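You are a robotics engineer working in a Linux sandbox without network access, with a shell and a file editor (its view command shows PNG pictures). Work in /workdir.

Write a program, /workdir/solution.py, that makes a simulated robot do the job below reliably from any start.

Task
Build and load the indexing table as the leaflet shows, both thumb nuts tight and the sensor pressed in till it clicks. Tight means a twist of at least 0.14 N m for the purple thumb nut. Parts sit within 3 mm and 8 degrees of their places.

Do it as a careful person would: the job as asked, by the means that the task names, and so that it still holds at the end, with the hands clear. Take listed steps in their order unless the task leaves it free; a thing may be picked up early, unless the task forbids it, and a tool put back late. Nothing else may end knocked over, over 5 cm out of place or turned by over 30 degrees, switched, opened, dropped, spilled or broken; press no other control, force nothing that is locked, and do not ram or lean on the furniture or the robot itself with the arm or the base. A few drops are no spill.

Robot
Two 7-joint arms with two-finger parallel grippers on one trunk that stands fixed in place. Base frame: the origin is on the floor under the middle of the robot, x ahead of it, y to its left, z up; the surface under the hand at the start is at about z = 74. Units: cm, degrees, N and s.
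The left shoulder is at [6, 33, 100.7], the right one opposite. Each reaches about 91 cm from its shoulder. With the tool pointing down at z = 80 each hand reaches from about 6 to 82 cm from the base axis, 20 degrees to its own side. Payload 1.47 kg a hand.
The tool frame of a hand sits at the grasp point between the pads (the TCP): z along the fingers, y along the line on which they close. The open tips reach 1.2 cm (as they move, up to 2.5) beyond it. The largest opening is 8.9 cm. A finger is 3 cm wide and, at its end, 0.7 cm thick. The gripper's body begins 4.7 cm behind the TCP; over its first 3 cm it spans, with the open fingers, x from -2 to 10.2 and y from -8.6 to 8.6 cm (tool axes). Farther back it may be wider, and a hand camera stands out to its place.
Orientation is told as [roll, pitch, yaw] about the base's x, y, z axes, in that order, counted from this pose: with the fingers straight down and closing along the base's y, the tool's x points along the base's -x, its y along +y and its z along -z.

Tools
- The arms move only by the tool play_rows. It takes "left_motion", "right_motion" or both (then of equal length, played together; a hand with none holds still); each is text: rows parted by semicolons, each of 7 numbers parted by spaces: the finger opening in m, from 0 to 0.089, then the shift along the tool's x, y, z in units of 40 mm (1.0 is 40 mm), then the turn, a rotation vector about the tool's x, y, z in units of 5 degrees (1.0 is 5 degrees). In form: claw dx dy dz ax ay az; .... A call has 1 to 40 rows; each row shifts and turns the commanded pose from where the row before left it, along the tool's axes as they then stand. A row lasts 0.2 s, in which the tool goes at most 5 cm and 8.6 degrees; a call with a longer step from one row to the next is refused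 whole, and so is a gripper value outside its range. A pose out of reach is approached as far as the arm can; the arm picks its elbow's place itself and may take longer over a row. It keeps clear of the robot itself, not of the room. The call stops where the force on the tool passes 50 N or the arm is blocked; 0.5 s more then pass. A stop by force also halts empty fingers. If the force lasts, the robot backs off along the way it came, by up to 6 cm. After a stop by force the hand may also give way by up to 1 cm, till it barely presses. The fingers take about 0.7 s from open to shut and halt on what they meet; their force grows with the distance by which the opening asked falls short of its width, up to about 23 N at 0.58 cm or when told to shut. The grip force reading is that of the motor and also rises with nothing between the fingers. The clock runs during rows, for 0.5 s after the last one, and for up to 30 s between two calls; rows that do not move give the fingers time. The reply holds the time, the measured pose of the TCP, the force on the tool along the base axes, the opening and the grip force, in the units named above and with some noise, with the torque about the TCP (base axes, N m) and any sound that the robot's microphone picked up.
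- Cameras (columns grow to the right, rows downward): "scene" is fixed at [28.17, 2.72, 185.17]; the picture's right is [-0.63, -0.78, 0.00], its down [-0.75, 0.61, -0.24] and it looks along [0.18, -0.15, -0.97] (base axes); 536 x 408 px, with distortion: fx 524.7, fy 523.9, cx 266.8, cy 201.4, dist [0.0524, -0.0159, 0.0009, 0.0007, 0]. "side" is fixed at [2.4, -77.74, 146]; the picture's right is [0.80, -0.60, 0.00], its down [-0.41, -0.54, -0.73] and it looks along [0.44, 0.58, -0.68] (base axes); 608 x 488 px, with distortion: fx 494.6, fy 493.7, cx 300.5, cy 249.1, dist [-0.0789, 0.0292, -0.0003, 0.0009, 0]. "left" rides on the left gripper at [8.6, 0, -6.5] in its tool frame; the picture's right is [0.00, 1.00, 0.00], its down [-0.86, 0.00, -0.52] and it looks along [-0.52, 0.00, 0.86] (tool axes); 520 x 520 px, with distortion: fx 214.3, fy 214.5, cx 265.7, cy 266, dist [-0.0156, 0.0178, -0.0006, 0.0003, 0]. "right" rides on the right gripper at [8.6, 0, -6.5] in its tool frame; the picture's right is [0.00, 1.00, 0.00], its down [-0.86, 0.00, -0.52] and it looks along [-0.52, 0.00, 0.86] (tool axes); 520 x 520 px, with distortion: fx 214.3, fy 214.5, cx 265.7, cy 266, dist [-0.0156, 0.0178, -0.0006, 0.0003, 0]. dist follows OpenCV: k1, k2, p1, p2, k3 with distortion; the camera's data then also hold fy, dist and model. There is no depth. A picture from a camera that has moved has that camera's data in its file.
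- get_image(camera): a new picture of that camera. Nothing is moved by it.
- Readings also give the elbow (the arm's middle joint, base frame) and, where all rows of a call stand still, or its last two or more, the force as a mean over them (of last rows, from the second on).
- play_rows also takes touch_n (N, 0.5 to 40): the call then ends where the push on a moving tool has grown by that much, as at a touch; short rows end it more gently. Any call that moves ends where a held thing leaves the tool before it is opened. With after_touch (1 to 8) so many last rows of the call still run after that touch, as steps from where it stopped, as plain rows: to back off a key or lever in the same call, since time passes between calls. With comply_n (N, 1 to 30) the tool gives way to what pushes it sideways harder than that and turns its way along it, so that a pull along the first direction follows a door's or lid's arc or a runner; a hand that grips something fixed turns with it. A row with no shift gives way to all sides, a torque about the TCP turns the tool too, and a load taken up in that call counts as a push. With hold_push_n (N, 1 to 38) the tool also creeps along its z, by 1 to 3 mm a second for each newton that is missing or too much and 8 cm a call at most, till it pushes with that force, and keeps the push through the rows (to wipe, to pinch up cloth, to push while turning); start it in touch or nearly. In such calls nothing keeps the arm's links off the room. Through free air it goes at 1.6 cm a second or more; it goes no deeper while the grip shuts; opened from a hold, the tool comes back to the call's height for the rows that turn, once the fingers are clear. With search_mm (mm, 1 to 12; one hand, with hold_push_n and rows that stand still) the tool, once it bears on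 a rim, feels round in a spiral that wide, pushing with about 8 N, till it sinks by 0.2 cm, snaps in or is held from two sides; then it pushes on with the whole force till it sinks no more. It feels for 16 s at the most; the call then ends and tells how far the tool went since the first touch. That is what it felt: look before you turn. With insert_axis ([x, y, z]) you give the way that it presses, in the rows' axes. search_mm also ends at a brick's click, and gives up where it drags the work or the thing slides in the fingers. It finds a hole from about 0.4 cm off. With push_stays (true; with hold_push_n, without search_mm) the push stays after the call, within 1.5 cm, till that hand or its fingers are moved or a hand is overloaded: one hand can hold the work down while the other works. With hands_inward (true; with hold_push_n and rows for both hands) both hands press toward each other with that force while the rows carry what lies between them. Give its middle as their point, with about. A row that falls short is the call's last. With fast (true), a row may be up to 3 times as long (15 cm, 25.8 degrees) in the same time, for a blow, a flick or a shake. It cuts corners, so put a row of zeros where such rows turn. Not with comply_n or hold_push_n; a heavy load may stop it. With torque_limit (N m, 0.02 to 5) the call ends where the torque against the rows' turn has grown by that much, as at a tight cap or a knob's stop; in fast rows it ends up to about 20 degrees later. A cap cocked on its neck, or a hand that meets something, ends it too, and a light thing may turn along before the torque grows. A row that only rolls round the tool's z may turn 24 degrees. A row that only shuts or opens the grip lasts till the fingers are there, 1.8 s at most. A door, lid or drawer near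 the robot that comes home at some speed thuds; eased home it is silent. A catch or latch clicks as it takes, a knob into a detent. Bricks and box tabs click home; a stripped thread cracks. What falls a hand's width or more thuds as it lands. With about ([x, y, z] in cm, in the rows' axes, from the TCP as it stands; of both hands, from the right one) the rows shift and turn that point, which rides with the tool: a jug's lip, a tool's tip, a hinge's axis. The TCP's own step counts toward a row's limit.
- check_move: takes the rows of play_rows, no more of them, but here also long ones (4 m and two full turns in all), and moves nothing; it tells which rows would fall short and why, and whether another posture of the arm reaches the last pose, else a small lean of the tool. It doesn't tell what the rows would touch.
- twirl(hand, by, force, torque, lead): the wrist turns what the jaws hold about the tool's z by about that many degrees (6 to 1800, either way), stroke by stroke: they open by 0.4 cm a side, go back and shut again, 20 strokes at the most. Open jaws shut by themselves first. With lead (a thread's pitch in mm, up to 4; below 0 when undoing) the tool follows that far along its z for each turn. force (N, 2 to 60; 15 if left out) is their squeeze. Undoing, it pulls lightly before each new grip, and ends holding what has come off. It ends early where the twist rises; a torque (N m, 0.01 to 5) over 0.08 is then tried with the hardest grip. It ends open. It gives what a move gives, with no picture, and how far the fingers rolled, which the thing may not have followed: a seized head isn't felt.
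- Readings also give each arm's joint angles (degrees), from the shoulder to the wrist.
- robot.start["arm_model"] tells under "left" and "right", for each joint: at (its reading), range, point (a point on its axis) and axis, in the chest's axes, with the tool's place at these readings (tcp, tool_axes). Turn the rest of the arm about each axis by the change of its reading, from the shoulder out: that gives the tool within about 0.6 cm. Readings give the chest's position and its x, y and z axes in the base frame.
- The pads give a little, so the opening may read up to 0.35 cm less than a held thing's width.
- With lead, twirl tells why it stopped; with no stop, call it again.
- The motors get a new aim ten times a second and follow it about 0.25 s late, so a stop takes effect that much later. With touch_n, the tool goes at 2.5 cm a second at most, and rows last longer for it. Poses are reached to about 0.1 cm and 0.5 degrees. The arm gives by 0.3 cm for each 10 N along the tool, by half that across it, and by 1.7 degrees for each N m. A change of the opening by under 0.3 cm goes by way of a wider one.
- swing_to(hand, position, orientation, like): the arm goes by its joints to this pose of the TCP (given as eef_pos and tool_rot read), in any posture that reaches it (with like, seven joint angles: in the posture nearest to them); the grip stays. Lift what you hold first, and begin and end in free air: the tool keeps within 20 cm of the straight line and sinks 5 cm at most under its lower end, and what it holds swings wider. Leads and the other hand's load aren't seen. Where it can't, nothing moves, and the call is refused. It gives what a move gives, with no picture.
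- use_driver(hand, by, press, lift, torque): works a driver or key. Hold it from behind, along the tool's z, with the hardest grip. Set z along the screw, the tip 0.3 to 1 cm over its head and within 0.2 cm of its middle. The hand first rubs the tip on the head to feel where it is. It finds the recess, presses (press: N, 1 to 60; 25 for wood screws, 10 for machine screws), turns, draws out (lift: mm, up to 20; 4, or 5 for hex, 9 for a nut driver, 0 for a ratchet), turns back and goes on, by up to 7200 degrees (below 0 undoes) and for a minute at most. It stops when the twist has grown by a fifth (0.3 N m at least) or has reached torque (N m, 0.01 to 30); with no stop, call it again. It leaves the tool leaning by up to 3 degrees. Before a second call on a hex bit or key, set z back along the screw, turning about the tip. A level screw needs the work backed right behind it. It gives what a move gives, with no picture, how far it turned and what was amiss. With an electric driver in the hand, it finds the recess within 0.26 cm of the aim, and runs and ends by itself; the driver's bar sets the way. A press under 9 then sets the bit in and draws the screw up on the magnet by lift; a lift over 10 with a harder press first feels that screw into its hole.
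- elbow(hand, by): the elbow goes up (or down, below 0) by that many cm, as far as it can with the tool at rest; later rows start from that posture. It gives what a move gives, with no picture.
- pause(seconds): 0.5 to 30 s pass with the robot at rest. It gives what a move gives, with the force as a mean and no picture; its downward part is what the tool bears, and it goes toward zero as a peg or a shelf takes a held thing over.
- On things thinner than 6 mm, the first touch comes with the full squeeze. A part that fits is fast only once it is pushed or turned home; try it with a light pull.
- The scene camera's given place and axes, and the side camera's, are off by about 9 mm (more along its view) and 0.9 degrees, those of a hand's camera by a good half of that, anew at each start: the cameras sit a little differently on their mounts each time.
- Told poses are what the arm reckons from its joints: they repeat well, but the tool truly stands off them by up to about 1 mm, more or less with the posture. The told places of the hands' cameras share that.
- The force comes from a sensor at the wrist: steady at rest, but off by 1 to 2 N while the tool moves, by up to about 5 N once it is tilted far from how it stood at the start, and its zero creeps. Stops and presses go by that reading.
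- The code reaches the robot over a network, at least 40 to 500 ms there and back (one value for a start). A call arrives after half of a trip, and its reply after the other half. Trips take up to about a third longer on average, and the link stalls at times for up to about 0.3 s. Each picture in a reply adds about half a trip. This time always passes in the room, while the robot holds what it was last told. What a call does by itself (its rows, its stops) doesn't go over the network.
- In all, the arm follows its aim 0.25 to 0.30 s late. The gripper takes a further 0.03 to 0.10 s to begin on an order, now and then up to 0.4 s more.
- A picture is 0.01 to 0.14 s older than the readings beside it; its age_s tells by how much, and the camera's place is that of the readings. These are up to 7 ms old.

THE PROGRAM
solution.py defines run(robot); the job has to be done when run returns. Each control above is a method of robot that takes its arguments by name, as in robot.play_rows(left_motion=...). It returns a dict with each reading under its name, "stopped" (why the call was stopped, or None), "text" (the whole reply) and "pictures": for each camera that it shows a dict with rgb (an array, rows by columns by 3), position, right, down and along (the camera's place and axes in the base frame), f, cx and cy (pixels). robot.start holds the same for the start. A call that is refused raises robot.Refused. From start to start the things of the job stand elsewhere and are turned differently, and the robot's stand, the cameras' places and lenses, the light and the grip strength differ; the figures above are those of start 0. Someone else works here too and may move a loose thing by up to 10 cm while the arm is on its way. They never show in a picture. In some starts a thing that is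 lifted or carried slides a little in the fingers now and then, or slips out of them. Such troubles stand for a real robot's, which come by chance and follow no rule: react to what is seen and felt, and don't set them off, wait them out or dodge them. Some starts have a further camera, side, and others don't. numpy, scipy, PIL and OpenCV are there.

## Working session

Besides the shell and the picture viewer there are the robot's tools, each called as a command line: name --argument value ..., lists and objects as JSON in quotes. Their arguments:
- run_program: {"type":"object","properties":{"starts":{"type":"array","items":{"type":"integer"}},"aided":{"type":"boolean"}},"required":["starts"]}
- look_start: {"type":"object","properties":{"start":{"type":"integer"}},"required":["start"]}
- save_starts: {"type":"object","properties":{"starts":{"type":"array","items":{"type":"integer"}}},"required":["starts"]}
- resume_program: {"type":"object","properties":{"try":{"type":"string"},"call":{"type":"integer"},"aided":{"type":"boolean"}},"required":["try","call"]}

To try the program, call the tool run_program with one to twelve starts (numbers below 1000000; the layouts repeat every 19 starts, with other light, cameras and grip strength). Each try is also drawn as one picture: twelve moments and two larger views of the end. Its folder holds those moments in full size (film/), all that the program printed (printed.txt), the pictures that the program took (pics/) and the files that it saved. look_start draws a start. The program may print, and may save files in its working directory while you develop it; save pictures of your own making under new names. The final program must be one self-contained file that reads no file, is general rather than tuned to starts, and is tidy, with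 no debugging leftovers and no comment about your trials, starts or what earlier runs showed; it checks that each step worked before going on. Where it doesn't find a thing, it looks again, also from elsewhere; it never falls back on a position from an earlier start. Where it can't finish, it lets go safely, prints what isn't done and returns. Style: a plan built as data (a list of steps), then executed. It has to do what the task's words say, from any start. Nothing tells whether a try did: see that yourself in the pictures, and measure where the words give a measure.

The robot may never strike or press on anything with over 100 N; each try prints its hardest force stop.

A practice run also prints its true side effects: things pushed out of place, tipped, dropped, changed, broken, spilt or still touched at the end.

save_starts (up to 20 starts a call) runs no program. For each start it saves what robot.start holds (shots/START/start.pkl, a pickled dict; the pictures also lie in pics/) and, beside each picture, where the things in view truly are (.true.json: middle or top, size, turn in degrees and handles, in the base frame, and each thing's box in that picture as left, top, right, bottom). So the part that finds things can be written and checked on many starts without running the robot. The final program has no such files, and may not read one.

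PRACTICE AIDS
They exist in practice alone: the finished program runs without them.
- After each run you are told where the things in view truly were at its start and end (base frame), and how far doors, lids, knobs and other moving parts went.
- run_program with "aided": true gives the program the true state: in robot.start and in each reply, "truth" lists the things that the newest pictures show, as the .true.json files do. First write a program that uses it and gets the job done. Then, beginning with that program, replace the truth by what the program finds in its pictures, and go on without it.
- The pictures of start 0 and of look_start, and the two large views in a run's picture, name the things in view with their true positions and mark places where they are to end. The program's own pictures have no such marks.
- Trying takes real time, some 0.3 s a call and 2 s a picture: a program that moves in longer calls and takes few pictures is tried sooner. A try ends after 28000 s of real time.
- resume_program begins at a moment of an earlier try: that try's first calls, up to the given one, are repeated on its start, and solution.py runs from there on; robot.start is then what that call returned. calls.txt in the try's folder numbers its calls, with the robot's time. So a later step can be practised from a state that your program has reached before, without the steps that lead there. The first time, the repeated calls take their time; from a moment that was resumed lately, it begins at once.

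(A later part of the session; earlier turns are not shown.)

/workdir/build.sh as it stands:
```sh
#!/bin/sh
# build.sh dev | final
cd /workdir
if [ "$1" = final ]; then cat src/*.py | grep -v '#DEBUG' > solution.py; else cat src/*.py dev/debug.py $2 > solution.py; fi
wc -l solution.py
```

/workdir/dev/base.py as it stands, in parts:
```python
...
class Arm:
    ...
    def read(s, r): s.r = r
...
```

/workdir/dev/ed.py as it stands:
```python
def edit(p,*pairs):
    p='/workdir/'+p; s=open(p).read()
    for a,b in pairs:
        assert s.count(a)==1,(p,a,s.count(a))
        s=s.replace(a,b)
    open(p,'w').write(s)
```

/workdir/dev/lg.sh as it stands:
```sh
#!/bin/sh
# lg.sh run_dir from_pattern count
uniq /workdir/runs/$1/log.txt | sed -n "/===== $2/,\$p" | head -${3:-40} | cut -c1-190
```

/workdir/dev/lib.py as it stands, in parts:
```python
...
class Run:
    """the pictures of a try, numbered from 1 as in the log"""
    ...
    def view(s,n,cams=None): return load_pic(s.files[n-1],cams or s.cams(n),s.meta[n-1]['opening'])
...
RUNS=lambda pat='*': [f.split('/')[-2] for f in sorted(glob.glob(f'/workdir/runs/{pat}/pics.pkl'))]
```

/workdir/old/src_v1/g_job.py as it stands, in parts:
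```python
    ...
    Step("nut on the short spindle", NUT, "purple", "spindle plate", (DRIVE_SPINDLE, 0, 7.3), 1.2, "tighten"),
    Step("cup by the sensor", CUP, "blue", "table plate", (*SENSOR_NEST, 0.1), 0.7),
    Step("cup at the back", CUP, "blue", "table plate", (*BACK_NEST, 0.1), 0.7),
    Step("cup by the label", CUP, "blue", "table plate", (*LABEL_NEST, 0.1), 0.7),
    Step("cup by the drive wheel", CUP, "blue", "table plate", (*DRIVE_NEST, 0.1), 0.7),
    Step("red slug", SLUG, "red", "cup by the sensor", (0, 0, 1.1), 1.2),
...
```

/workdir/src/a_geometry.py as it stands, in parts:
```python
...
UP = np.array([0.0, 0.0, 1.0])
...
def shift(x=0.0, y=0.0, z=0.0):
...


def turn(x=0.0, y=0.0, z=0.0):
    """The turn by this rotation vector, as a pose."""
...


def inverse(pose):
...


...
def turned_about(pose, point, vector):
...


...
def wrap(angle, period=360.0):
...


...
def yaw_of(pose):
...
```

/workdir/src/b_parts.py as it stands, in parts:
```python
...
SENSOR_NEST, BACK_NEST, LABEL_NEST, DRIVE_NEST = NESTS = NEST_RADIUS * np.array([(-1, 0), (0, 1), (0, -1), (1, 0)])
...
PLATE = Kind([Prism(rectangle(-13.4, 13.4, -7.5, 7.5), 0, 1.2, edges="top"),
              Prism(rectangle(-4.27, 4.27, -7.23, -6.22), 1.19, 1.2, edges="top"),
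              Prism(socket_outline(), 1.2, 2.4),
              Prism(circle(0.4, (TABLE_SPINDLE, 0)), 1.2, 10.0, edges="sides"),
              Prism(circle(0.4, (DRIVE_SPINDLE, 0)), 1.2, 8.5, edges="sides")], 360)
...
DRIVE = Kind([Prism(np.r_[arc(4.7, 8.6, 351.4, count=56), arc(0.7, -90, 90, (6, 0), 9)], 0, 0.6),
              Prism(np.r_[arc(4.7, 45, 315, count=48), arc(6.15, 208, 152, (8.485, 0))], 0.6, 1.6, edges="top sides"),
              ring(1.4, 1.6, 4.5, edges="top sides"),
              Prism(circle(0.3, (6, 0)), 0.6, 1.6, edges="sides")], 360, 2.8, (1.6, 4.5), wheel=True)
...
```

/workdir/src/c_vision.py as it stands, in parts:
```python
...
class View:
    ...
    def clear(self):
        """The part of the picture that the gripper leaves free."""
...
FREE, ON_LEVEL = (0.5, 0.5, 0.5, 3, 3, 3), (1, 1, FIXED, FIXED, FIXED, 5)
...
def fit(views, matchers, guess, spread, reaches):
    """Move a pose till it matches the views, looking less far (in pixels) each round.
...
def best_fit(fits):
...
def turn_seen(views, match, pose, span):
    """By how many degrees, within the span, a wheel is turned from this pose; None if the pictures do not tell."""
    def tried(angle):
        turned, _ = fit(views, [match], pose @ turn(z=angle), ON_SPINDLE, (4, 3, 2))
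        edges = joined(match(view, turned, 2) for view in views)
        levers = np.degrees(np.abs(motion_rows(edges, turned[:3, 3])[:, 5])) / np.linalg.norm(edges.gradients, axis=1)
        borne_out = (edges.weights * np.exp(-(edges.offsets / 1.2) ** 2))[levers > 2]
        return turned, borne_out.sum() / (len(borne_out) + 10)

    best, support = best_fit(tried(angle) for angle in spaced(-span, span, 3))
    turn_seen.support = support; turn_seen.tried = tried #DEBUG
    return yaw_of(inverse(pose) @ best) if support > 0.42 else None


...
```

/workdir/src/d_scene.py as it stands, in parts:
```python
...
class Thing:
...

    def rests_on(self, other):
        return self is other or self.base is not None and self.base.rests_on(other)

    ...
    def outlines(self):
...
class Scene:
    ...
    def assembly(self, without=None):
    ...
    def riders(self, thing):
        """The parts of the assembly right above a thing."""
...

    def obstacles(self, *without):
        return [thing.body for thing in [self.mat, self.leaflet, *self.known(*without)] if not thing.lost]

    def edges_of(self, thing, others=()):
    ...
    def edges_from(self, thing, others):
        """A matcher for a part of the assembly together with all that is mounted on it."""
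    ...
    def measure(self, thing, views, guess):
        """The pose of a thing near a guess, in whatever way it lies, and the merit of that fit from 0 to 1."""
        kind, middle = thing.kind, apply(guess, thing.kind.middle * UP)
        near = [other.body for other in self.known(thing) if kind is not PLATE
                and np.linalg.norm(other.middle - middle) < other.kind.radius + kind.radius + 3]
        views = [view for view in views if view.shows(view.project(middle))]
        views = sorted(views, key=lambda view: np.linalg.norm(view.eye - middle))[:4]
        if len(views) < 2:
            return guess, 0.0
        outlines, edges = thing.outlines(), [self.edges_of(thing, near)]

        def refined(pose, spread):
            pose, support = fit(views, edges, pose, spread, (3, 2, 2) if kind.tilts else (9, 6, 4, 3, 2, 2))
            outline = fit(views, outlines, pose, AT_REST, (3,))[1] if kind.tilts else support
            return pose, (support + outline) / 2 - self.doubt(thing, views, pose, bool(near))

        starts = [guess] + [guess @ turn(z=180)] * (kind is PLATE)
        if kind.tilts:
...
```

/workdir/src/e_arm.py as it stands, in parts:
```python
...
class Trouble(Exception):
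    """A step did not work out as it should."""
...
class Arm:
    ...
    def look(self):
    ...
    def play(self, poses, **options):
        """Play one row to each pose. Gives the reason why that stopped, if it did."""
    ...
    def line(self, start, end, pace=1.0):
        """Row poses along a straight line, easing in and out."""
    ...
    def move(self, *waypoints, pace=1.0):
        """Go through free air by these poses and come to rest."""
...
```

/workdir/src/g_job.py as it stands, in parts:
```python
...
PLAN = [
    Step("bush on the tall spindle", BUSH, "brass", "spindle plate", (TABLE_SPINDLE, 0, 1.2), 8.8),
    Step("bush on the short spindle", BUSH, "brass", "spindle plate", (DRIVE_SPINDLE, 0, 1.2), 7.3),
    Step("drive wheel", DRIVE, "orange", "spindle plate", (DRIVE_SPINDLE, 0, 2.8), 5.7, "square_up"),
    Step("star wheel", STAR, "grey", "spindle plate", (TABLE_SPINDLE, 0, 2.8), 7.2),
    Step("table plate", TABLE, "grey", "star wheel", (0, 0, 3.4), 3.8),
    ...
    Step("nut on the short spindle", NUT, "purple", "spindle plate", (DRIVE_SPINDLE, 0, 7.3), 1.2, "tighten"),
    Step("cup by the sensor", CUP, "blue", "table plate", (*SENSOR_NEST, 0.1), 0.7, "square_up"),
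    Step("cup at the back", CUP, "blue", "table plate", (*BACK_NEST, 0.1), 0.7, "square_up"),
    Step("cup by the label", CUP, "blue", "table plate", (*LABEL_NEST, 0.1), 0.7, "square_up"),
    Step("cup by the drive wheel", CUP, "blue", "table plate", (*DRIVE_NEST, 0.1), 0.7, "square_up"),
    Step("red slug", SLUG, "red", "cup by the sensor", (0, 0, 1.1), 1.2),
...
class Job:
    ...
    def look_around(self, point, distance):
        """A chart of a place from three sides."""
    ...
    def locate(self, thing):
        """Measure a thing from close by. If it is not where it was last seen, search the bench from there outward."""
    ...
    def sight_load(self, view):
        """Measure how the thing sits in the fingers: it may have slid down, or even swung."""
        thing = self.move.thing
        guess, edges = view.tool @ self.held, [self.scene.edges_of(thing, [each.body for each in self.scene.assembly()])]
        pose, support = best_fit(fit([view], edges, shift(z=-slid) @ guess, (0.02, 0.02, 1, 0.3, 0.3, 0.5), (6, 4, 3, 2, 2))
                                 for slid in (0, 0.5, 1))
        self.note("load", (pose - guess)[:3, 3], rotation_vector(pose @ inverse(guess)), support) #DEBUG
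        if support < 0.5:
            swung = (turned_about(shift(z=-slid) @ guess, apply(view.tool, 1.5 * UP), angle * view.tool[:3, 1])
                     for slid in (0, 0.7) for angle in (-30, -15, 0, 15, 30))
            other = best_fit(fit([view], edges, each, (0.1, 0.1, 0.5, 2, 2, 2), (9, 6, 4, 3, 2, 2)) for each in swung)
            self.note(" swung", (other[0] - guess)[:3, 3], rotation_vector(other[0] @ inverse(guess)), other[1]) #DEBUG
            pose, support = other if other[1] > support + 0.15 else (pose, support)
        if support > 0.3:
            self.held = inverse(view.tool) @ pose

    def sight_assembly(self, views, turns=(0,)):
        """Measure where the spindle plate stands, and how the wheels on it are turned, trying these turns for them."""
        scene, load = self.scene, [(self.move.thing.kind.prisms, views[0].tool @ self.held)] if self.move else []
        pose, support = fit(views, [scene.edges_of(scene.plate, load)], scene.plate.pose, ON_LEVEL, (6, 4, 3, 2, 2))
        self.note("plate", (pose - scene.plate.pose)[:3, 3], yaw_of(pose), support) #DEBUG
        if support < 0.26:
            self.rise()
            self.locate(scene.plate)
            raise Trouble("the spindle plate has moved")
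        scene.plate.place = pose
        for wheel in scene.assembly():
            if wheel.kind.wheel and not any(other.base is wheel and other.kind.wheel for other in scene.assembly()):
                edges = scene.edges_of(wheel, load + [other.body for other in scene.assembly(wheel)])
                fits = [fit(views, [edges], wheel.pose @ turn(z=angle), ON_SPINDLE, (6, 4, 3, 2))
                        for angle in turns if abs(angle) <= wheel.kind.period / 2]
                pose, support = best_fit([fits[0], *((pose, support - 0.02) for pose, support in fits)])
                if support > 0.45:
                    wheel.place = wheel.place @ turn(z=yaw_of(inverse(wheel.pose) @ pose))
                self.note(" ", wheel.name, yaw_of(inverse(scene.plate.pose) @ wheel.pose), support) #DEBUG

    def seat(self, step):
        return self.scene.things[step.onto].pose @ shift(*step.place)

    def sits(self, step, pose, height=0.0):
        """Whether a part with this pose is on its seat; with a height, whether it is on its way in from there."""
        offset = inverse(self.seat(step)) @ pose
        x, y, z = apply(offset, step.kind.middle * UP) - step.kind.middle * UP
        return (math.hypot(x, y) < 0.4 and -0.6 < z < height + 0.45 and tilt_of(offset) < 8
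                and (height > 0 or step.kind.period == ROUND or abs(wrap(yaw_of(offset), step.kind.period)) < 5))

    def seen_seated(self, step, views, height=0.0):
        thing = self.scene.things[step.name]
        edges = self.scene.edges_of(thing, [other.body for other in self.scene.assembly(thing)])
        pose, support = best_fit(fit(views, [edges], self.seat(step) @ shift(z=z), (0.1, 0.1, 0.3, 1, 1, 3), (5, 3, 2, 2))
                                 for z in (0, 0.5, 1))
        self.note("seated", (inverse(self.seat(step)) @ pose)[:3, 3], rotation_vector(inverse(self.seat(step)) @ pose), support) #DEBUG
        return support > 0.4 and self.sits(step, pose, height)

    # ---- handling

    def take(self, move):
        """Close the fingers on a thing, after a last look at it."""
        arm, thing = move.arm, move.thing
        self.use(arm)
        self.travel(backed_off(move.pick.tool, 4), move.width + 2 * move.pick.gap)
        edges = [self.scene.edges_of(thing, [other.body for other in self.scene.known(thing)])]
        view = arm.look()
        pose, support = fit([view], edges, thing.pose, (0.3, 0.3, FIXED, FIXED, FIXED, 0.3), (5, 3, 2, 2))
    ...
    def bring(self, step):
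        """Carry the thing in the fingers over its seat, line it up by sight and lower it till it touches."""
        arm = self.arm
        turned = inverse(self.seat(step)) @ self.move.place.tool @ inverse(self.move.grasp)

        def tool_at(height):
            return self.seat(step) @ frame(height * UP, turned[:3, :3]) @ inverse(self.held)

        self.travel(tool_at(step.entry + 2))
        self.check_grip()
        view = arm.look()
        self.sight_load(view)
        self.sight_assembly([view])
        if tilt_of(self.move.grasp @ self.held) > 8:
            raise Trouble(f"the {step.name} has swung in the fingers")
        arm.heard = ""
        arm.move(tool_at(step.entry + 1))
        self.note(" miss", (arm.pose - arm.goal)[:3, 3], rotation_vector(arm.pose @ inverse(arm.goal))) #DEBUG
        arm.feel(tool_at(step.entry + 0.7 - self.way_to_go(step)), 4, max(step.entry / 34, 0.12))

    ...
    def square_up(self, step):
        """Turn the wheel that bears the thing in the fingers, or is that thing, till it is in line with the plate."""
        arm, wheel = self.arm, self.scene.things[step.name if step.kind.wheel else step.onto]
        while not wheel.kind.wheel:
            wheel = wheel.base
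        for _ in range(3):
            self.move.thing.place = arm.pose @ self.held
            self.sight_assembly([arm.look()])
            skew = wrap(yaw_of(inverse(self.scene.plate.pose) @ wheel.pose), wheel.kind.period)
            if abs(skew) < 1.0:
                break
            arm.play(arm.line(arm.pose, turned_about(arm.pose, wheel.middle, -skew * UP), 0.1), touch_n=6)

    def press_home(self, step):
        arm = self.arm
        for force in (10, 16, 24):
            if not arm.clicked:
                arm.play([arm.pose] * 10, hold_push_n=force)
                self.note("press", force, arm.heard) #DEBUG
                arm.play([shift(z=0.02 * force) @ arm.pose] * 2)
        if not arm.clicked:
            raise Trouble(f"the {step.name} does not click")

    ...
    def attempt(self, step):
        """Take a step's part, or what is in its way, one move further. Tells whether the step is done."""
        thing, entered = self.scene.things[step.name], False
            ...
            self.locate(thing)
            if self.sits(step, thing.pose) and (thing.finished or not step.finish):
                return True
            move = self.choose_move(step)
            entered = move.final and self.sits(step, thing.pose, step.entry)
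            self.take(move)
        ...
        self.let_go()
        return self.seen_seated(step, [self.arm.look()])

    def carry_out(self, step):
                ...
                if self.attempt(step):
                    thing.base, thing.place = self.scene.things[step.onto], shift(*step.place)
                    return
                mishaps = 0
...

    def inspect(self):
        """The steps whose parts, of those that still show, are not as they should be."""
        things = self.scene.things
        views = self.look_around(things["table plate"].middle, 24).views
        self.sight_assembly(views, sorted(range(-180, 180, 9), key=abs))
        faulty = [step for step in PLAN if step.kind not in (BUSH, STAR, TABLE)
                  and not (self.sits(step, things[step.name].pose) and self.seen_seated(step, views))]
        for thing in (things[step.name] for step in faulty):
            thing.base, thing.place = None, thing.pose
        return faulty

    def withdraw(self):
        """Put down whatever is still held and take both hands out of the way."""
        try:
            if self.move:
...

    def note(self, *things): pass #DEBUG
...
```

```bash
cd /workdir/dev && ./lg.sh 018_start36 "drive wheel" 16; cat > e1.py <<'E'
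from ed import edit
s=open('../src/g_job.py').read()
def between(a,b): return s[s.index(a):s.index(b)]
edit('src/g_job.py',
('(*SENSOR_NEST, 0.1), 0.7, "square_up")','(*SENSOR_NEST, 0.1), 0.7)'),
('(*BACK_NEST, 0.1), 0.7, "square_up")','(*BACK_NEST, 0.1), 0.7)'),
('(*LABEL_NEST, 0.1), 0.7, "square_up")','(*LABEL_NEST, 0.1), 0.7)'),
('(*DRIVE_NEST, 0.1), 0.7, "square_up")','(*DRIVE_NEST, 0.1), 0.7)'),
('it may have slid down, or even swung."""','it may have slid down, swung or turned."""'),
('''        if support > 0.3:
            self.held''','''        if thing.kind.wheel:
            pose = pose @ turn(z=turn_seen([view], *edges, pose, thing.kind.period / 2))
            self.note(" turn", yaw_of(inverse(guess) @ pose), turn_seen.support) #DEBUG
        if support > 0.3:
            self.held'''),
(between('    def sight_assembly','    def seat(self'),'''    def sight_assembly(self, views):
        """Measure where the spindle plate stands and how the wheels on it are turned. Tells whether it is still there."""
        scene, load = self.scene, [(self.move.thing.kind.prisms, views[0].tool @ self.held)] if self.move else []
        pose, support = fit(views, [scene.edges_from(scene.plate, load)], scene.plate.pose, ON_LEVEL, (6, 4, 3, 2, 2))
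        self.note("plate", (pose - scene.plate.pose)[:3, 3], yaw_of(pose), support) #DEBUG
        if support < 0.26:
            return False
        scene.plate.place = pose
        for wheel in scene.assembly():
            if wheel.kind.wheel and not any(other.base is wheel and other.kind.wheel for other in scene.assembly()):
                wheel.place = wheel.place @ turn(z=turn_seen(views, scene.edges_from(wheel, load), wheel.pose, 9))
                self.note(" ", wheel.name, scene.skew(wheel), turn_seen.support) #DEBUG
        return True

'''),
('step.kind.period)) < 5))','step.kind.period)) < 6.5))'),
(between('        pose, support = best_fit(fit(views, [edges], self.seat(step) @ shift(z=z)','        self.note("seated"'),
'''        guess = self.seat(step)
        if step.kind.wheel:
            guess = guess @ turn(z=turn_seen(views, edges, guess, step.kind.period / 2))
        pose, support = best_fit(fit(views, [edges], guess @ shift(z=z), (0.1, 0.1, 0.3, 1, 1, 3), (5, 3, 2, 2))
                                 for z in (0, 0.5, 1))
'''),
('''    # ---- handling
''','''    def faults(self, steps, views):
        """Those of these steps whose parts are not seen on their seats; the parts then count as loose again."""
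        self.sight_assembly(views)
        faulty = [step for step in steps if not self.seen_seated(step, views)]
        for step in faulty:
            self.scene.things[step.name].unmount()
        return faulty

    # ---- handling
'''),
(between('        arm, wheel = self.arm, self.scene.things[step.name if','    def press_home'),
'''        arm, thing = self.arm, self.move.thing
        wheel = thing if step.kind.wheel else self.scene.things["table plate"]
        for _ in range(5):
            if wheel is thing:
                self.sight_load(arm.look())
                thing.place = arm.pose @ self.held
            else:
                self.sight_assembly([arm.look()])
            skew = self.scene.skew(wheel)
            self.note("skew", skew) #DEBUG
            if abs(skew) < 1.0:
                break
            arm.play(arm.line(arm.pose, turned_about(arm.pose, wheel.middle, -skew * UP), 0.1), touch_n=6)
            wheel.place = wheel.place @ turn(z=-skew)

'''),
('''            if self.sits(step, thing.pose) and (thing.finished or not step.finish):
                return True
''','''            if self.sits(step, thing.pose) and (thing.finished or not step.finish):
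                thing.mount(self.scene.things[step.onto], step.place)
                return True
'''),
('''        return self.seen_seated(step, [self.arm.look()])
''','''        thing.mount(self.scene.things[step.onto], step.place)
        return not self.faults([step], [self.arm.look()])
'''),
('''                    thing.base, thing.place = self.scene.things[step.onto], shift(*step.place)
''',''),
(between('    def inspect','    def withdraw'),'''    def inspect(self):
        """The steps that have to be done again, judged by the parts that still show."""
        scene, table = self.scene, self.scene.things["table plate"]
        views = self.look_around(scene.plate.middle + 5 * UP, 25).views
        faulty = self.faults([step for step in PLAN if step.kind is DRIVE or not scene.riders(scene.things[step.name])], views)
        shaken = [rider for step in faulty for rider in scene.riders(scene.things[step.name])]
        if abs(scene.skew(table)) > 2.5:
            shaken.append(scene.things["yellow slug"])
        for thing in shaken:
            thing.unmount()
            thing.finished = False
        return [step for step in PLAN if scene.things[step.name].base is None]

'''),
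('''        self.sight_assembly([view])
        if tilt_of''','''        if not self.sight_assembly([view]):
            self.locate(self.scene.plate)
            raise Trouble("the spindle plate has moved")
        if tilt_of'''),
)
edit('src/c_vision.py',
('None if the pictures do not tell','0 if the pictures do not tell'),
('if support > 0.42 else None','if support > 0.38 else 0.0'))
edit('src/d_scene.py',
('''    def rests_on''','''    def mount(self, base, place):
        self.base, self.place = base, shift(*place)

    def unmount(self):
        self.base, self.place = None, self.pose

    def rests_on'''),
('''    def obstacles(''','''    def skew(self, wheel):
        return wrap(yaw_of(inverse(self.plate.pose) @ wheel.pose), wheel.kind.period)

    def obstacles('''),
('thing.outlines(), [self.edges_of(thing, near)]','thing.outlines(), [self.edges_from(thing, []) if kind is PLATE else self.edges_of(thing, near)]'),
)
E
python e1.py; sed -n '/def attempt/,/def withdraw/p' ../src/g_job.py
```

```text
[239 p30] ===== drive wheel 293
[252 p33] find drive wheel [0.75] [53.98 28.51 75.5 ] 0.0 12.16 0.15
[252 p33] move drive wheel left final 0.3 pitch 0 leans 0 0 gaps 0.9 0.9 lift -0.0 held [ 0.   -0.    4.43] 0.18
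[261 p34] last look [0.04 0.01 0.  ] 0.72 1.0
[268 p35] gripped 2.81 [-0.08  0.07  0.15] [ 0.12 -0.02 -0.  ] 0.57
[282 p36] load [0.   0.01 0.07] [-0.08  0.02 -0.16] 0.6
[282 p36] plate [ 0.03 -0.06 -0.  ] -89.83 0.91
[284 p36]  miss [0.02 0.03 0.04] [-0.26  0.17  0.02]
[284 p36]  at [-0.01  0.01  6.74] 0 
[290 p36]  at [0.05 0.07 2.82] 0 ): the force on the tool changed by as much as was a
[290 p37] load [ 0.01 -0.   -0.01] [-0.03 -0.12  0.02] 0.59
[290 p37]  at [0.05 0.07 2.81] 0 ): the force on the tool changed by as much as was a
[310 p37]  at [ 0.09  0.08 -0.15] 0 
[310 p38] plate [-0.04  0.    0.  ] -89.84 0.72
[317 p39] seated [ 0.09  0.05 -0.06] [ 0.09 -0.12 -0.42] 0.65
[317 p39] ===== star wheel 384
    def attempt(self, step):
        """Take a step's part, or what is in its way, one move further. Tells whether the step is done."""
        thing, entered = self.scene.things[step.name], False
        if not self.move:
            self.locate(thing)
            if self.sits(step, thing.pose) and (thing.finished or not step.finish):
                thing.mount(self.scene.things[step.onto], step.place)
                return True
            move = self.choose_move(step)
            entered = move.final and self.sits(step, thing.pose, step.entry)
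            self.take(move)
            if not entered:
                self.rise()
        if not self.move.final:
            self.set_down()
            return False
        if not entered:
            self.bring(step)
        self.work_in(step)
        if step.finish:
            getattr(self, step.finish)(step)
            thing.finished = True
        self.let_go()
        thing.mount(self.scene.things[step.onto], step.place)
        return not self.faults([step], [self.arm.look()])

    def carry_out(self, step):
        thing, mishaps, reason = self.scene.things[step.name], 0, f"the {step.name} would not stay in place"
        for arm in self.arms:
            arm.mishaps.clear()
        for _ in range(ATTEMPTS):
            try:
                if mishaps:
                    self.recover(seat_target(step.kind, self.seat(step), step.entry) if mishaps % 2 else None)
                if self.attempt(step):
                    return
                mishaps = 0
            except Missing:
                raise
            except Trouble as trouble:
                self.note("TROUBLE", trouble, self.arm.joints) #DEBUG
                self.arm.mishaps.append(self.arm.goal)
                mishaps, reason = mishaps + 1, str(trouble)
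        self.recover(None)
        raise Trouble(reason)

    def inspect(self):
        """The steps that have to be done again, judged by the parts that still show."""
        scene, table = self.scene, self.scene.things["table plate"]
        views = self.look_around(scene.plate.middle + 5 * UP, 25).views
        faulty = self.faults([step for step in PLAN if step.kind is DRIVE or not scene.riders(scene.things[step.name])], views)
        shaken = [rider for step in faulty for rider in scene.riders(scene.things[step.name])]
        if abs(scene.skew(table)) > 2.5:
            shaken.append(scene.things["yellow slug"])
        for thing in shaken:
            thing.unmount()
            thing.finished = False
        return [step for step in PLAN if scene.things[step.name].base is None]

    def withdraw(self):
```

```bash
cd /workdir/dev && cat > t5.py <<'E'
from lib import *
for name in RUNS(sys.argv[2])[int(sys.argv[1])::2]:
    r=Run(name); out=[]; t0=time.time(); skew=0
    for i,m in enumerate(r.meta):
        n=i+1
        if m['tag']!='attempt' or n>180: continue
        job=Job.__new__(Job); job.scene=sc=r.scene(n); job.move=None; notes=[]; job.note=lambda *a: notes.append(a)
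        st=[s for s in PLAN if s.name==m['step']][0]; sc.things[st.name].mount(sc.things[st.onto],st.place)
        f=job.faults([st],[r.view(n)]); s=notes[-1]
        out.append(f"{st.name[:3]}{n}{'!!' if f else ''}:{s[3]:.2f}/{np.hypot(*s[1][:2]):.2f}")
        if st.name=='sensor' and len(r.meta)>=n+3:
            notes.clear(); steps=[s for s in PLAN if s.kind is DRIVE or not sc.riders(sc.things[s.name])]
            f=job.faults(steps,[r.view(n+k) for k in (1,2,3)])
            out.append(f"\n     INSPECT {[s.name for s in f]} table {sc.skew(sc.things['table plate']):.1f} "+' '.join(f"{s[3]:.2f}/{np.hypot(*s[1][:2]):.2f}/{s[1][2]:.2f}" for s in notes if s[0]=='seated'))
    print(name[-2:],round(time.time()-t0),' '.join(out))
E
(python t5.py 0 '01[78]*' > /tmp/o0 & python t5.py 1 '01[78]*' > /tmp/o1; wait; cat /tmp/o0 /tmp/o1)
```

```text
20 7 bus21:0.86/0.12 bus35:0.69/0.02 dri42:0.80/0.02 sta49:0.84/0.03 tab56:0.88/0.02 nut67:0.78/0.17 nut78:0.83/0.19 cup86:0.70/0.08 cup94:0.69/0.03 cup103:0.70/0.03 cup111:0.70/0.03 red118:0.79/0.06 bla133:0.68/0.15 yel141:0.90/0.12 sen148:0.85/0.02
25 7 bus21:0.81/0.13 bus29:0.83/0.11 dri36:0.78/0.04 sta43:0.79/0.03 tab50:0.78/0.03 nut66:0.76/0.11 nut82:0.72/0.14 cup90:0.79/0.05 cup98:0.66/0.07 cup108:0.80/0.02 cup116:0.66/0.02 red123:0.84/0.06 bla130:0.65/0.12 yel138:0.66/0.12 sen146:0.76/0.05
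30 0 
38 7 bus21:0.84/0.08 bus28:0.83/0.11 dri36:0.85/0.03 sta44:0.84/0.06 tab51:0.86/0.04 nut62:0.83/0.10 nut73:0.91/0.16 cup85:0.73/0.04 cup100:0.71/0.05 cup109:0.73/0.04 cup117:0.69/0.02 red124:0.85/0.17 bla136:0.72/0.14 yel144:0.75/0.07 sen151:0.82/0.03
27 7 bus22:0.89/0.02 bus29:0.66/0.05 dri37:0.73/0.07 sta44:0.76/0.05 tab51:0.86/0.02 nut62:0.80/0.17 nut80:0.81/0.17 cup88:0.74/0.03 cup102:0.77/0.04 cup110:0.78/0.05 cup120:0.74/0.07 cup131:0.78/0.06 cup142:0.80/0.02 cup153:0.78/0.05 cup164:0.78/0.04 cup175:0.79/0.04
34 8 bus21:0.83/0.04 bus28:0.91/0.11 dri36:0.78/0.03 sta47:0.78/0.02 tab54:0.84/0.01 nut65:0.76/0.10 nut86:0.80/0.16 cup94:0.79/0.03 cup104:0.70/0.05 cup112:0.72/0.07 cup122:0.68/0.07 red130:0.89/0.14 bla137:0.71/0.08 yel147:0.76/0.14 yel158:0.71/0.13 yel169:0.72/0.13 yel180:0.69/0.14
36 19 bus22:0.71/0.02 bus30:0.86/0.11 dri39!!:0.84/0.03 sta47:0.79/0.04 tab54:0.84/0.05 nut65:0.75/0.16 nut76:0.84/0.18 cup84:0.71/0.03 cup92:0.63/0.04 cup100:0.76/0.04 cup108:0.60/0.02 red115:0.78/0.08 bla122:0.57/0.11 yel130:0.66/0.11 sen142:0.71/0.02 
     INSPECT ['drive wheel'] table -0.3 0.73/0.06/-0.03 0.78/0.03/0.13 0.78/0.02/0.14 0.66/0.03/0.03 0.71/0.08/0.09 0.57/0.14/0.05 0.79/0.03/0.01 0.72/0.05/0.10 dri153:0.75/0.03
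48 8 bus36:0.86/0.04 bus43:0.87/0.10 dri52:0.75/0.01 dri60:0.80/0.01 sta68:0.79/0.01 tab75:0.87/0.03 nut86:0.76/0.15 nut102:0.80/0.17 cup110:0.77/0.05 cup118:0.82/0.03 cup127:0.77/0.07 cup142:0.72/0.03 red157:0.76/0.05 bla164:0.73/0.05 yel175:0.71/0.07
22 7 bus28:0.83/0.11 bus35:0.84/0.12 dri43:0.77/0.00 sta51:0.84/0.05 tab58:0.81/0.03 nut69:0.84/0.16 nut85:0.79/0.14 cup94:0.71/0.01 cup110:0.83/0.06 cup118:0.78/0.04 cup126:0.77/0.05 red133:0.83/0.07 bla140:0.71/0.16 yel148:0.91/0.13 sen155:0.81/0.06
29 0 bus25:0.80/0.08
31 7 bus21:0.83/0.08 bus34:0.80/0.11 dri41:0.79/0.02 sta54:0.82/0.03 tab61:0.79/0.05 nut72:0.76/0.15 nut93:0.88/0.13 cup101:0.80/0.07 cup109:0.78/0.07 cup119:0.77/0.06 cup135:0.71/0.06 cup150:0.66/0.02 red165:0.75/0.04 bla172:0.63/0.11 yel180:0.73/0.11
23 16 bus21:0.71/0.01 bus28:0.86/0.17 dri37:0.82/0.01 sta45:0.74/0.05 tab52:0.74/0.03 nut63:0.77/0.15 nut74:0.75/0.16 cup82:0.69/0.02 cup90:0.68/0.04 cup99:0.79/0.07 cup114:0.69/0.01 red126:0.72/0.09 bla133:0.72/0.12 yel141:0.68/0.09 sen148:0.80/0.03 
     INSPECT [] table 0.4 0.77/0.09/-0.07 0.77/0.02/0.08 0.78/0.05/0.08 0.72/0.05/-0.04 0.70/0.06/-0.04 0.64/0.10/-0.00 0.78/0.09/-0.08 0.71/0.02/-0.01
33 17 bus31:0.80/0.09 bus38:0.82/0.12 dri46:0.80/0.03 sta54:0.73/0.02 tab61:0.90/0.04 nut72:0.78/0.14 nut84:0.86/0.14 cup92:0.79/0.09 cup101:0.69/0.07 cup111:0.75/0.09 cup119:0.69/0.03 red126:0.87/0.17 bla133:0.75/0.05 yel141:0.69/0.03 sen153:0.84/0.02 
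     INSPECT [] table 1.0 0.79/0.07/-0.03 0.80/0.03/0.14 0.84/0.02/0.07 0.74/0.05/0.05 0.78/0.06/0.03 0.66/0.06/0.04 0.79/0.05/0.02 0.70/0.02/0.13 dri170:0.79/0.06
35 16 bus29:0.71/0.08 bus47!!:0.84/0.15 dri55:0.77/0.01 sta63:0.80/0.02 tab70:0.81/0.03 nut81:0.75/0.14 nut92:0.74/0.17 cup100:0.63/0.05 cup110:0.66/0.04 cup118:0.64/0.02 cup129:0.64/0.08 red136:0.79/0.17 bla143:0.55/0.07 yel153:0.70/0.13 sen160:0.76/0.03 
     INSPECT [] table -0.0 0.78/0.09/-0.02 0.79/0.01/0.17 0.79/0.04/0.14 0.67/0.07/0.04 0.76/0.14/0.04 0.50/0.13/0.05 0.79/0.13/0.04 0.63/0.20/0.14
43 21 bus21:0.88/0.09 bus28:0.92/0.11 dri36:0.70/0.01 sta43:0.74/0.02 tab50:0.85/0.03 nut61:0.69/0.13 nut72:0.84/0.15 cup80:0.77/0.04 cup89:0.72/0.03 cup99:0.73/0.12 cup110:0.62/0.02 red117:0.78/0.04 bla124:0.64/0.12 yel132:0.82/0.17 sen140:0.52/0.06 
     INSPECT [] table -0.4 0.82/0.01/-0.01 0.89/0.02/0.15 0.81/0.02/0.14 0.75/0.02/0.04 0.84/0.04/0.07 0.65/0.05/0.10 0.84/0.06/0.03 0.72/0.06/0.04
49 18 bus22:0.88/0.14 bus30:0.85/0.16 dri38:0.78/0.04 sta45:0.82/0.02 tab52:0.85/0.02 nut63:0.79/0.17 nut75:0.90/0.16 cup84:0.82/0.09 cup94:0.79/0.07 cup105:0.67/0.04 cup113:0.76/0.04 red120:0.87/0.15 bla132:0.68/0.11 yel140:0.82/0.11 sen158:0.83/0.12 
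     INSPECT [] table -0.1 0.81/0.02/-0.05 0.83/0.08/0.13 0.80/0.03/0.11 0.77/0.02/0.02 0.79/0.09/0.02 0.63/0.06/0.02 0.83/0.05/0.03 0.76/0.06/0.10
```

```bash
cd /workdir && uniq runs/018_start35/log.txt | grep -E "p4[3-9]\]|p5[0-1]\]" | cut -c1-170; dev/lg.sh 018_start48 sensor 40; ./build.sh dev
```

```text
[374 p43] last look [-0.07 -0.01  0.  ] 0.7 1.0
[380 p44] gripped 2.18 [0.02 0.08 0.05] [-0.1  -0.02 -0.  ] 0.53
[393 p45] load [0.   0.   0.01] [-0.05  0.03 -0.  ] 0.74
[393 p45] plate [-0.03  0.04  0.  ] -90.27 0.71
[395 p45]  miss [-0.01 -0.05  0.02] [0.17 0.01 0.07]
[395 p45]  at [ 0.04 -0.01  8.32] 0.36 
[397 p45]  at [-0.02  0.02  7.22] 0.36 ): the force on the tool changed by as much as was a
[397 p46] load [0. 0. 0.] [-0.06  0.02  0.  ] 0.75
[397 p46]  at [-0.02  0.02  7.22] 0.36 ): the force on the tool changed by as much as was a
[404 p46]  at [0.13 0.01 0.01] 0.36 ): it sank and bears again, or is held from two side
[409 p47] seated [-0.05  0.13  0.26] [-0.42 -0.13 -0.05] 0.83
[409 p47] ===== drive wheel 406
[428 p50] find drive wheel [0.77] [54.6 13.4 75.5] 0.0 -153.55 0.11
[428 p50] move drive wheel right final 1.68 pitch 0 leans 0 0 gaps 0.9 0.9 lift -0.0 held [-0.   -0.    4.43] 7.97
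[456 p51] last look [ 0.04 -0.1   0.  ] 0.68 0.96
[1719 p175] ===== sensor 1637
[1731 p178] find sensor [0.69] [ 64.58 -16.03  83.  ] 0.0 48.47 1.13
[1731 p178] move sensor right final 0.27 pitch 0 leans 0 0 gaps 0.9 0.9 lift -0.0 held [ 0.   -0.    8.72] 1.65
[1741 p179] last look [-0.07 -0.03  0.  ] 0.7 0.74
[1749 p180] gripped 3.0 [ 0.06 -0.05 -0.1 ] [-0.07 -0.03 -0.  ] 0.61
[1766 p181] load [-0.01 -0.    0.01] [ 0.   -0.23 -0.12] 0.73
[1766 p181] plate [0.01 0.03 0.  ] -91.41 0.57
[1766 p181]   drive wheel 1.09 0.0
[1766 p181]   table plate 1.46 0.73
[1769 p181]  miss [-0.02 -0.    0.04] [ 0.19 -0.13  0.25]
[1769 p181]  at [-0.02 -0.    2.24] 0.11 
[1772 p181]  at [-0.01 -0.08  1.17] 0.11 d): the force on the tool changed by as much as was 
[1772 p182] load [-0.  0. -0.] [-0.03 -0.03 -0.01] 0.77
[1772 p182]  at [-0.01 -0.09  1.17] 0.1 d): the force on the tool changed by as much as was 
[1776 p182]  at [-0.14 -0.25  0.07] 0.1 ): it sank and bears again, or is held from two side
[1780 p183] seated [-0.02 -0.13  0.03] [ 0.8  -0.07 -0.65] 0.72
[1792 p186] plate [0.01 0.02 0.  ] -90.31 0.68
[1792 p186]   drive wheel 1.42 0.81
[1792 p186]   table plate 1.46 0.72
[1792 p186] seated [ 0.03 -0.   -0.03] [-0.07  0.13  1.38] 0.81
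[1792 p186] seated [-0.04 -0.03  0.09] [-0.15 -0.43 -0.  ] 0.83
[1792 p186] seated [-0.01  0.    0.07] [-0.14 -0.55  0.06] 0.83
[1792 p186] seated [-0.03  0.06  0.06] [-0.15 -0.14  0.07] 0.71
[1792 p186] seated [0.11 0.03 0.02] [ 0.11  0.05 -0.58] 0.72
[1792 p186] seated [-0.11  0.05 -0.02] [-0.06  0.05 -0.31] 0.67
[1792 p186] seated [-0.02 -0.11 -0.  ] [ 0.25 -0.01 -0.05] 0.76
[1792 p186] seated [-0.03  0.05  0.03] [-0.28 -0.63 -0.09] 0.76
[1792 p186] seated [-0.14  0.08  0.05] [-0.43 -0.62 -0.06] 0.59
[1792 p186] seated [0.15 0.07 0.02] [-0.31  0.03  0.17] 0.85
[1792 p186] seated [-0.    0.1   0.12] [ 0.64  0.46 -5.08] 0.71
[1792 p186] ===== sensor 1705
[1821 p189] find sensor [0.62, 0.62, -0.15] [52.9   3.89 84.2 ] 0.0 -91.45 3.42
[1847 p192] plate [-0.03  0.05  0.  ] -90.38 0.66
[1847 p192]   drive wheel 1.47 0.73
[1847 p192]   table plate 1.43 0.74
[1847 p192] seated [ 0.08  0.02 -0.13] [ 0.54 -0.42  1.24] 0.77
[1847 p192] seated [-0.01 -0.03  0.11] [-0.11  0.15 -0.2 ] 0.84
[1847 p192] seated [-0.04  0.01  0.05] [ 0.13  0.32 -0.05] 0.76
[1847 p192] seated [0.01 0.04 0.05] [-0.25 -0.03  0.14] 0.74
[1847 p192] seated [0.1  0.04 0.  ] [-0.18 -0.21  0.11] 0.69
1789 solution.py
```

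```bash
cd /workdir && ./build.sh dev && python -c "import ast;ast.parse(open('solution.py').read())"
```

```text
1789 solution.py
```

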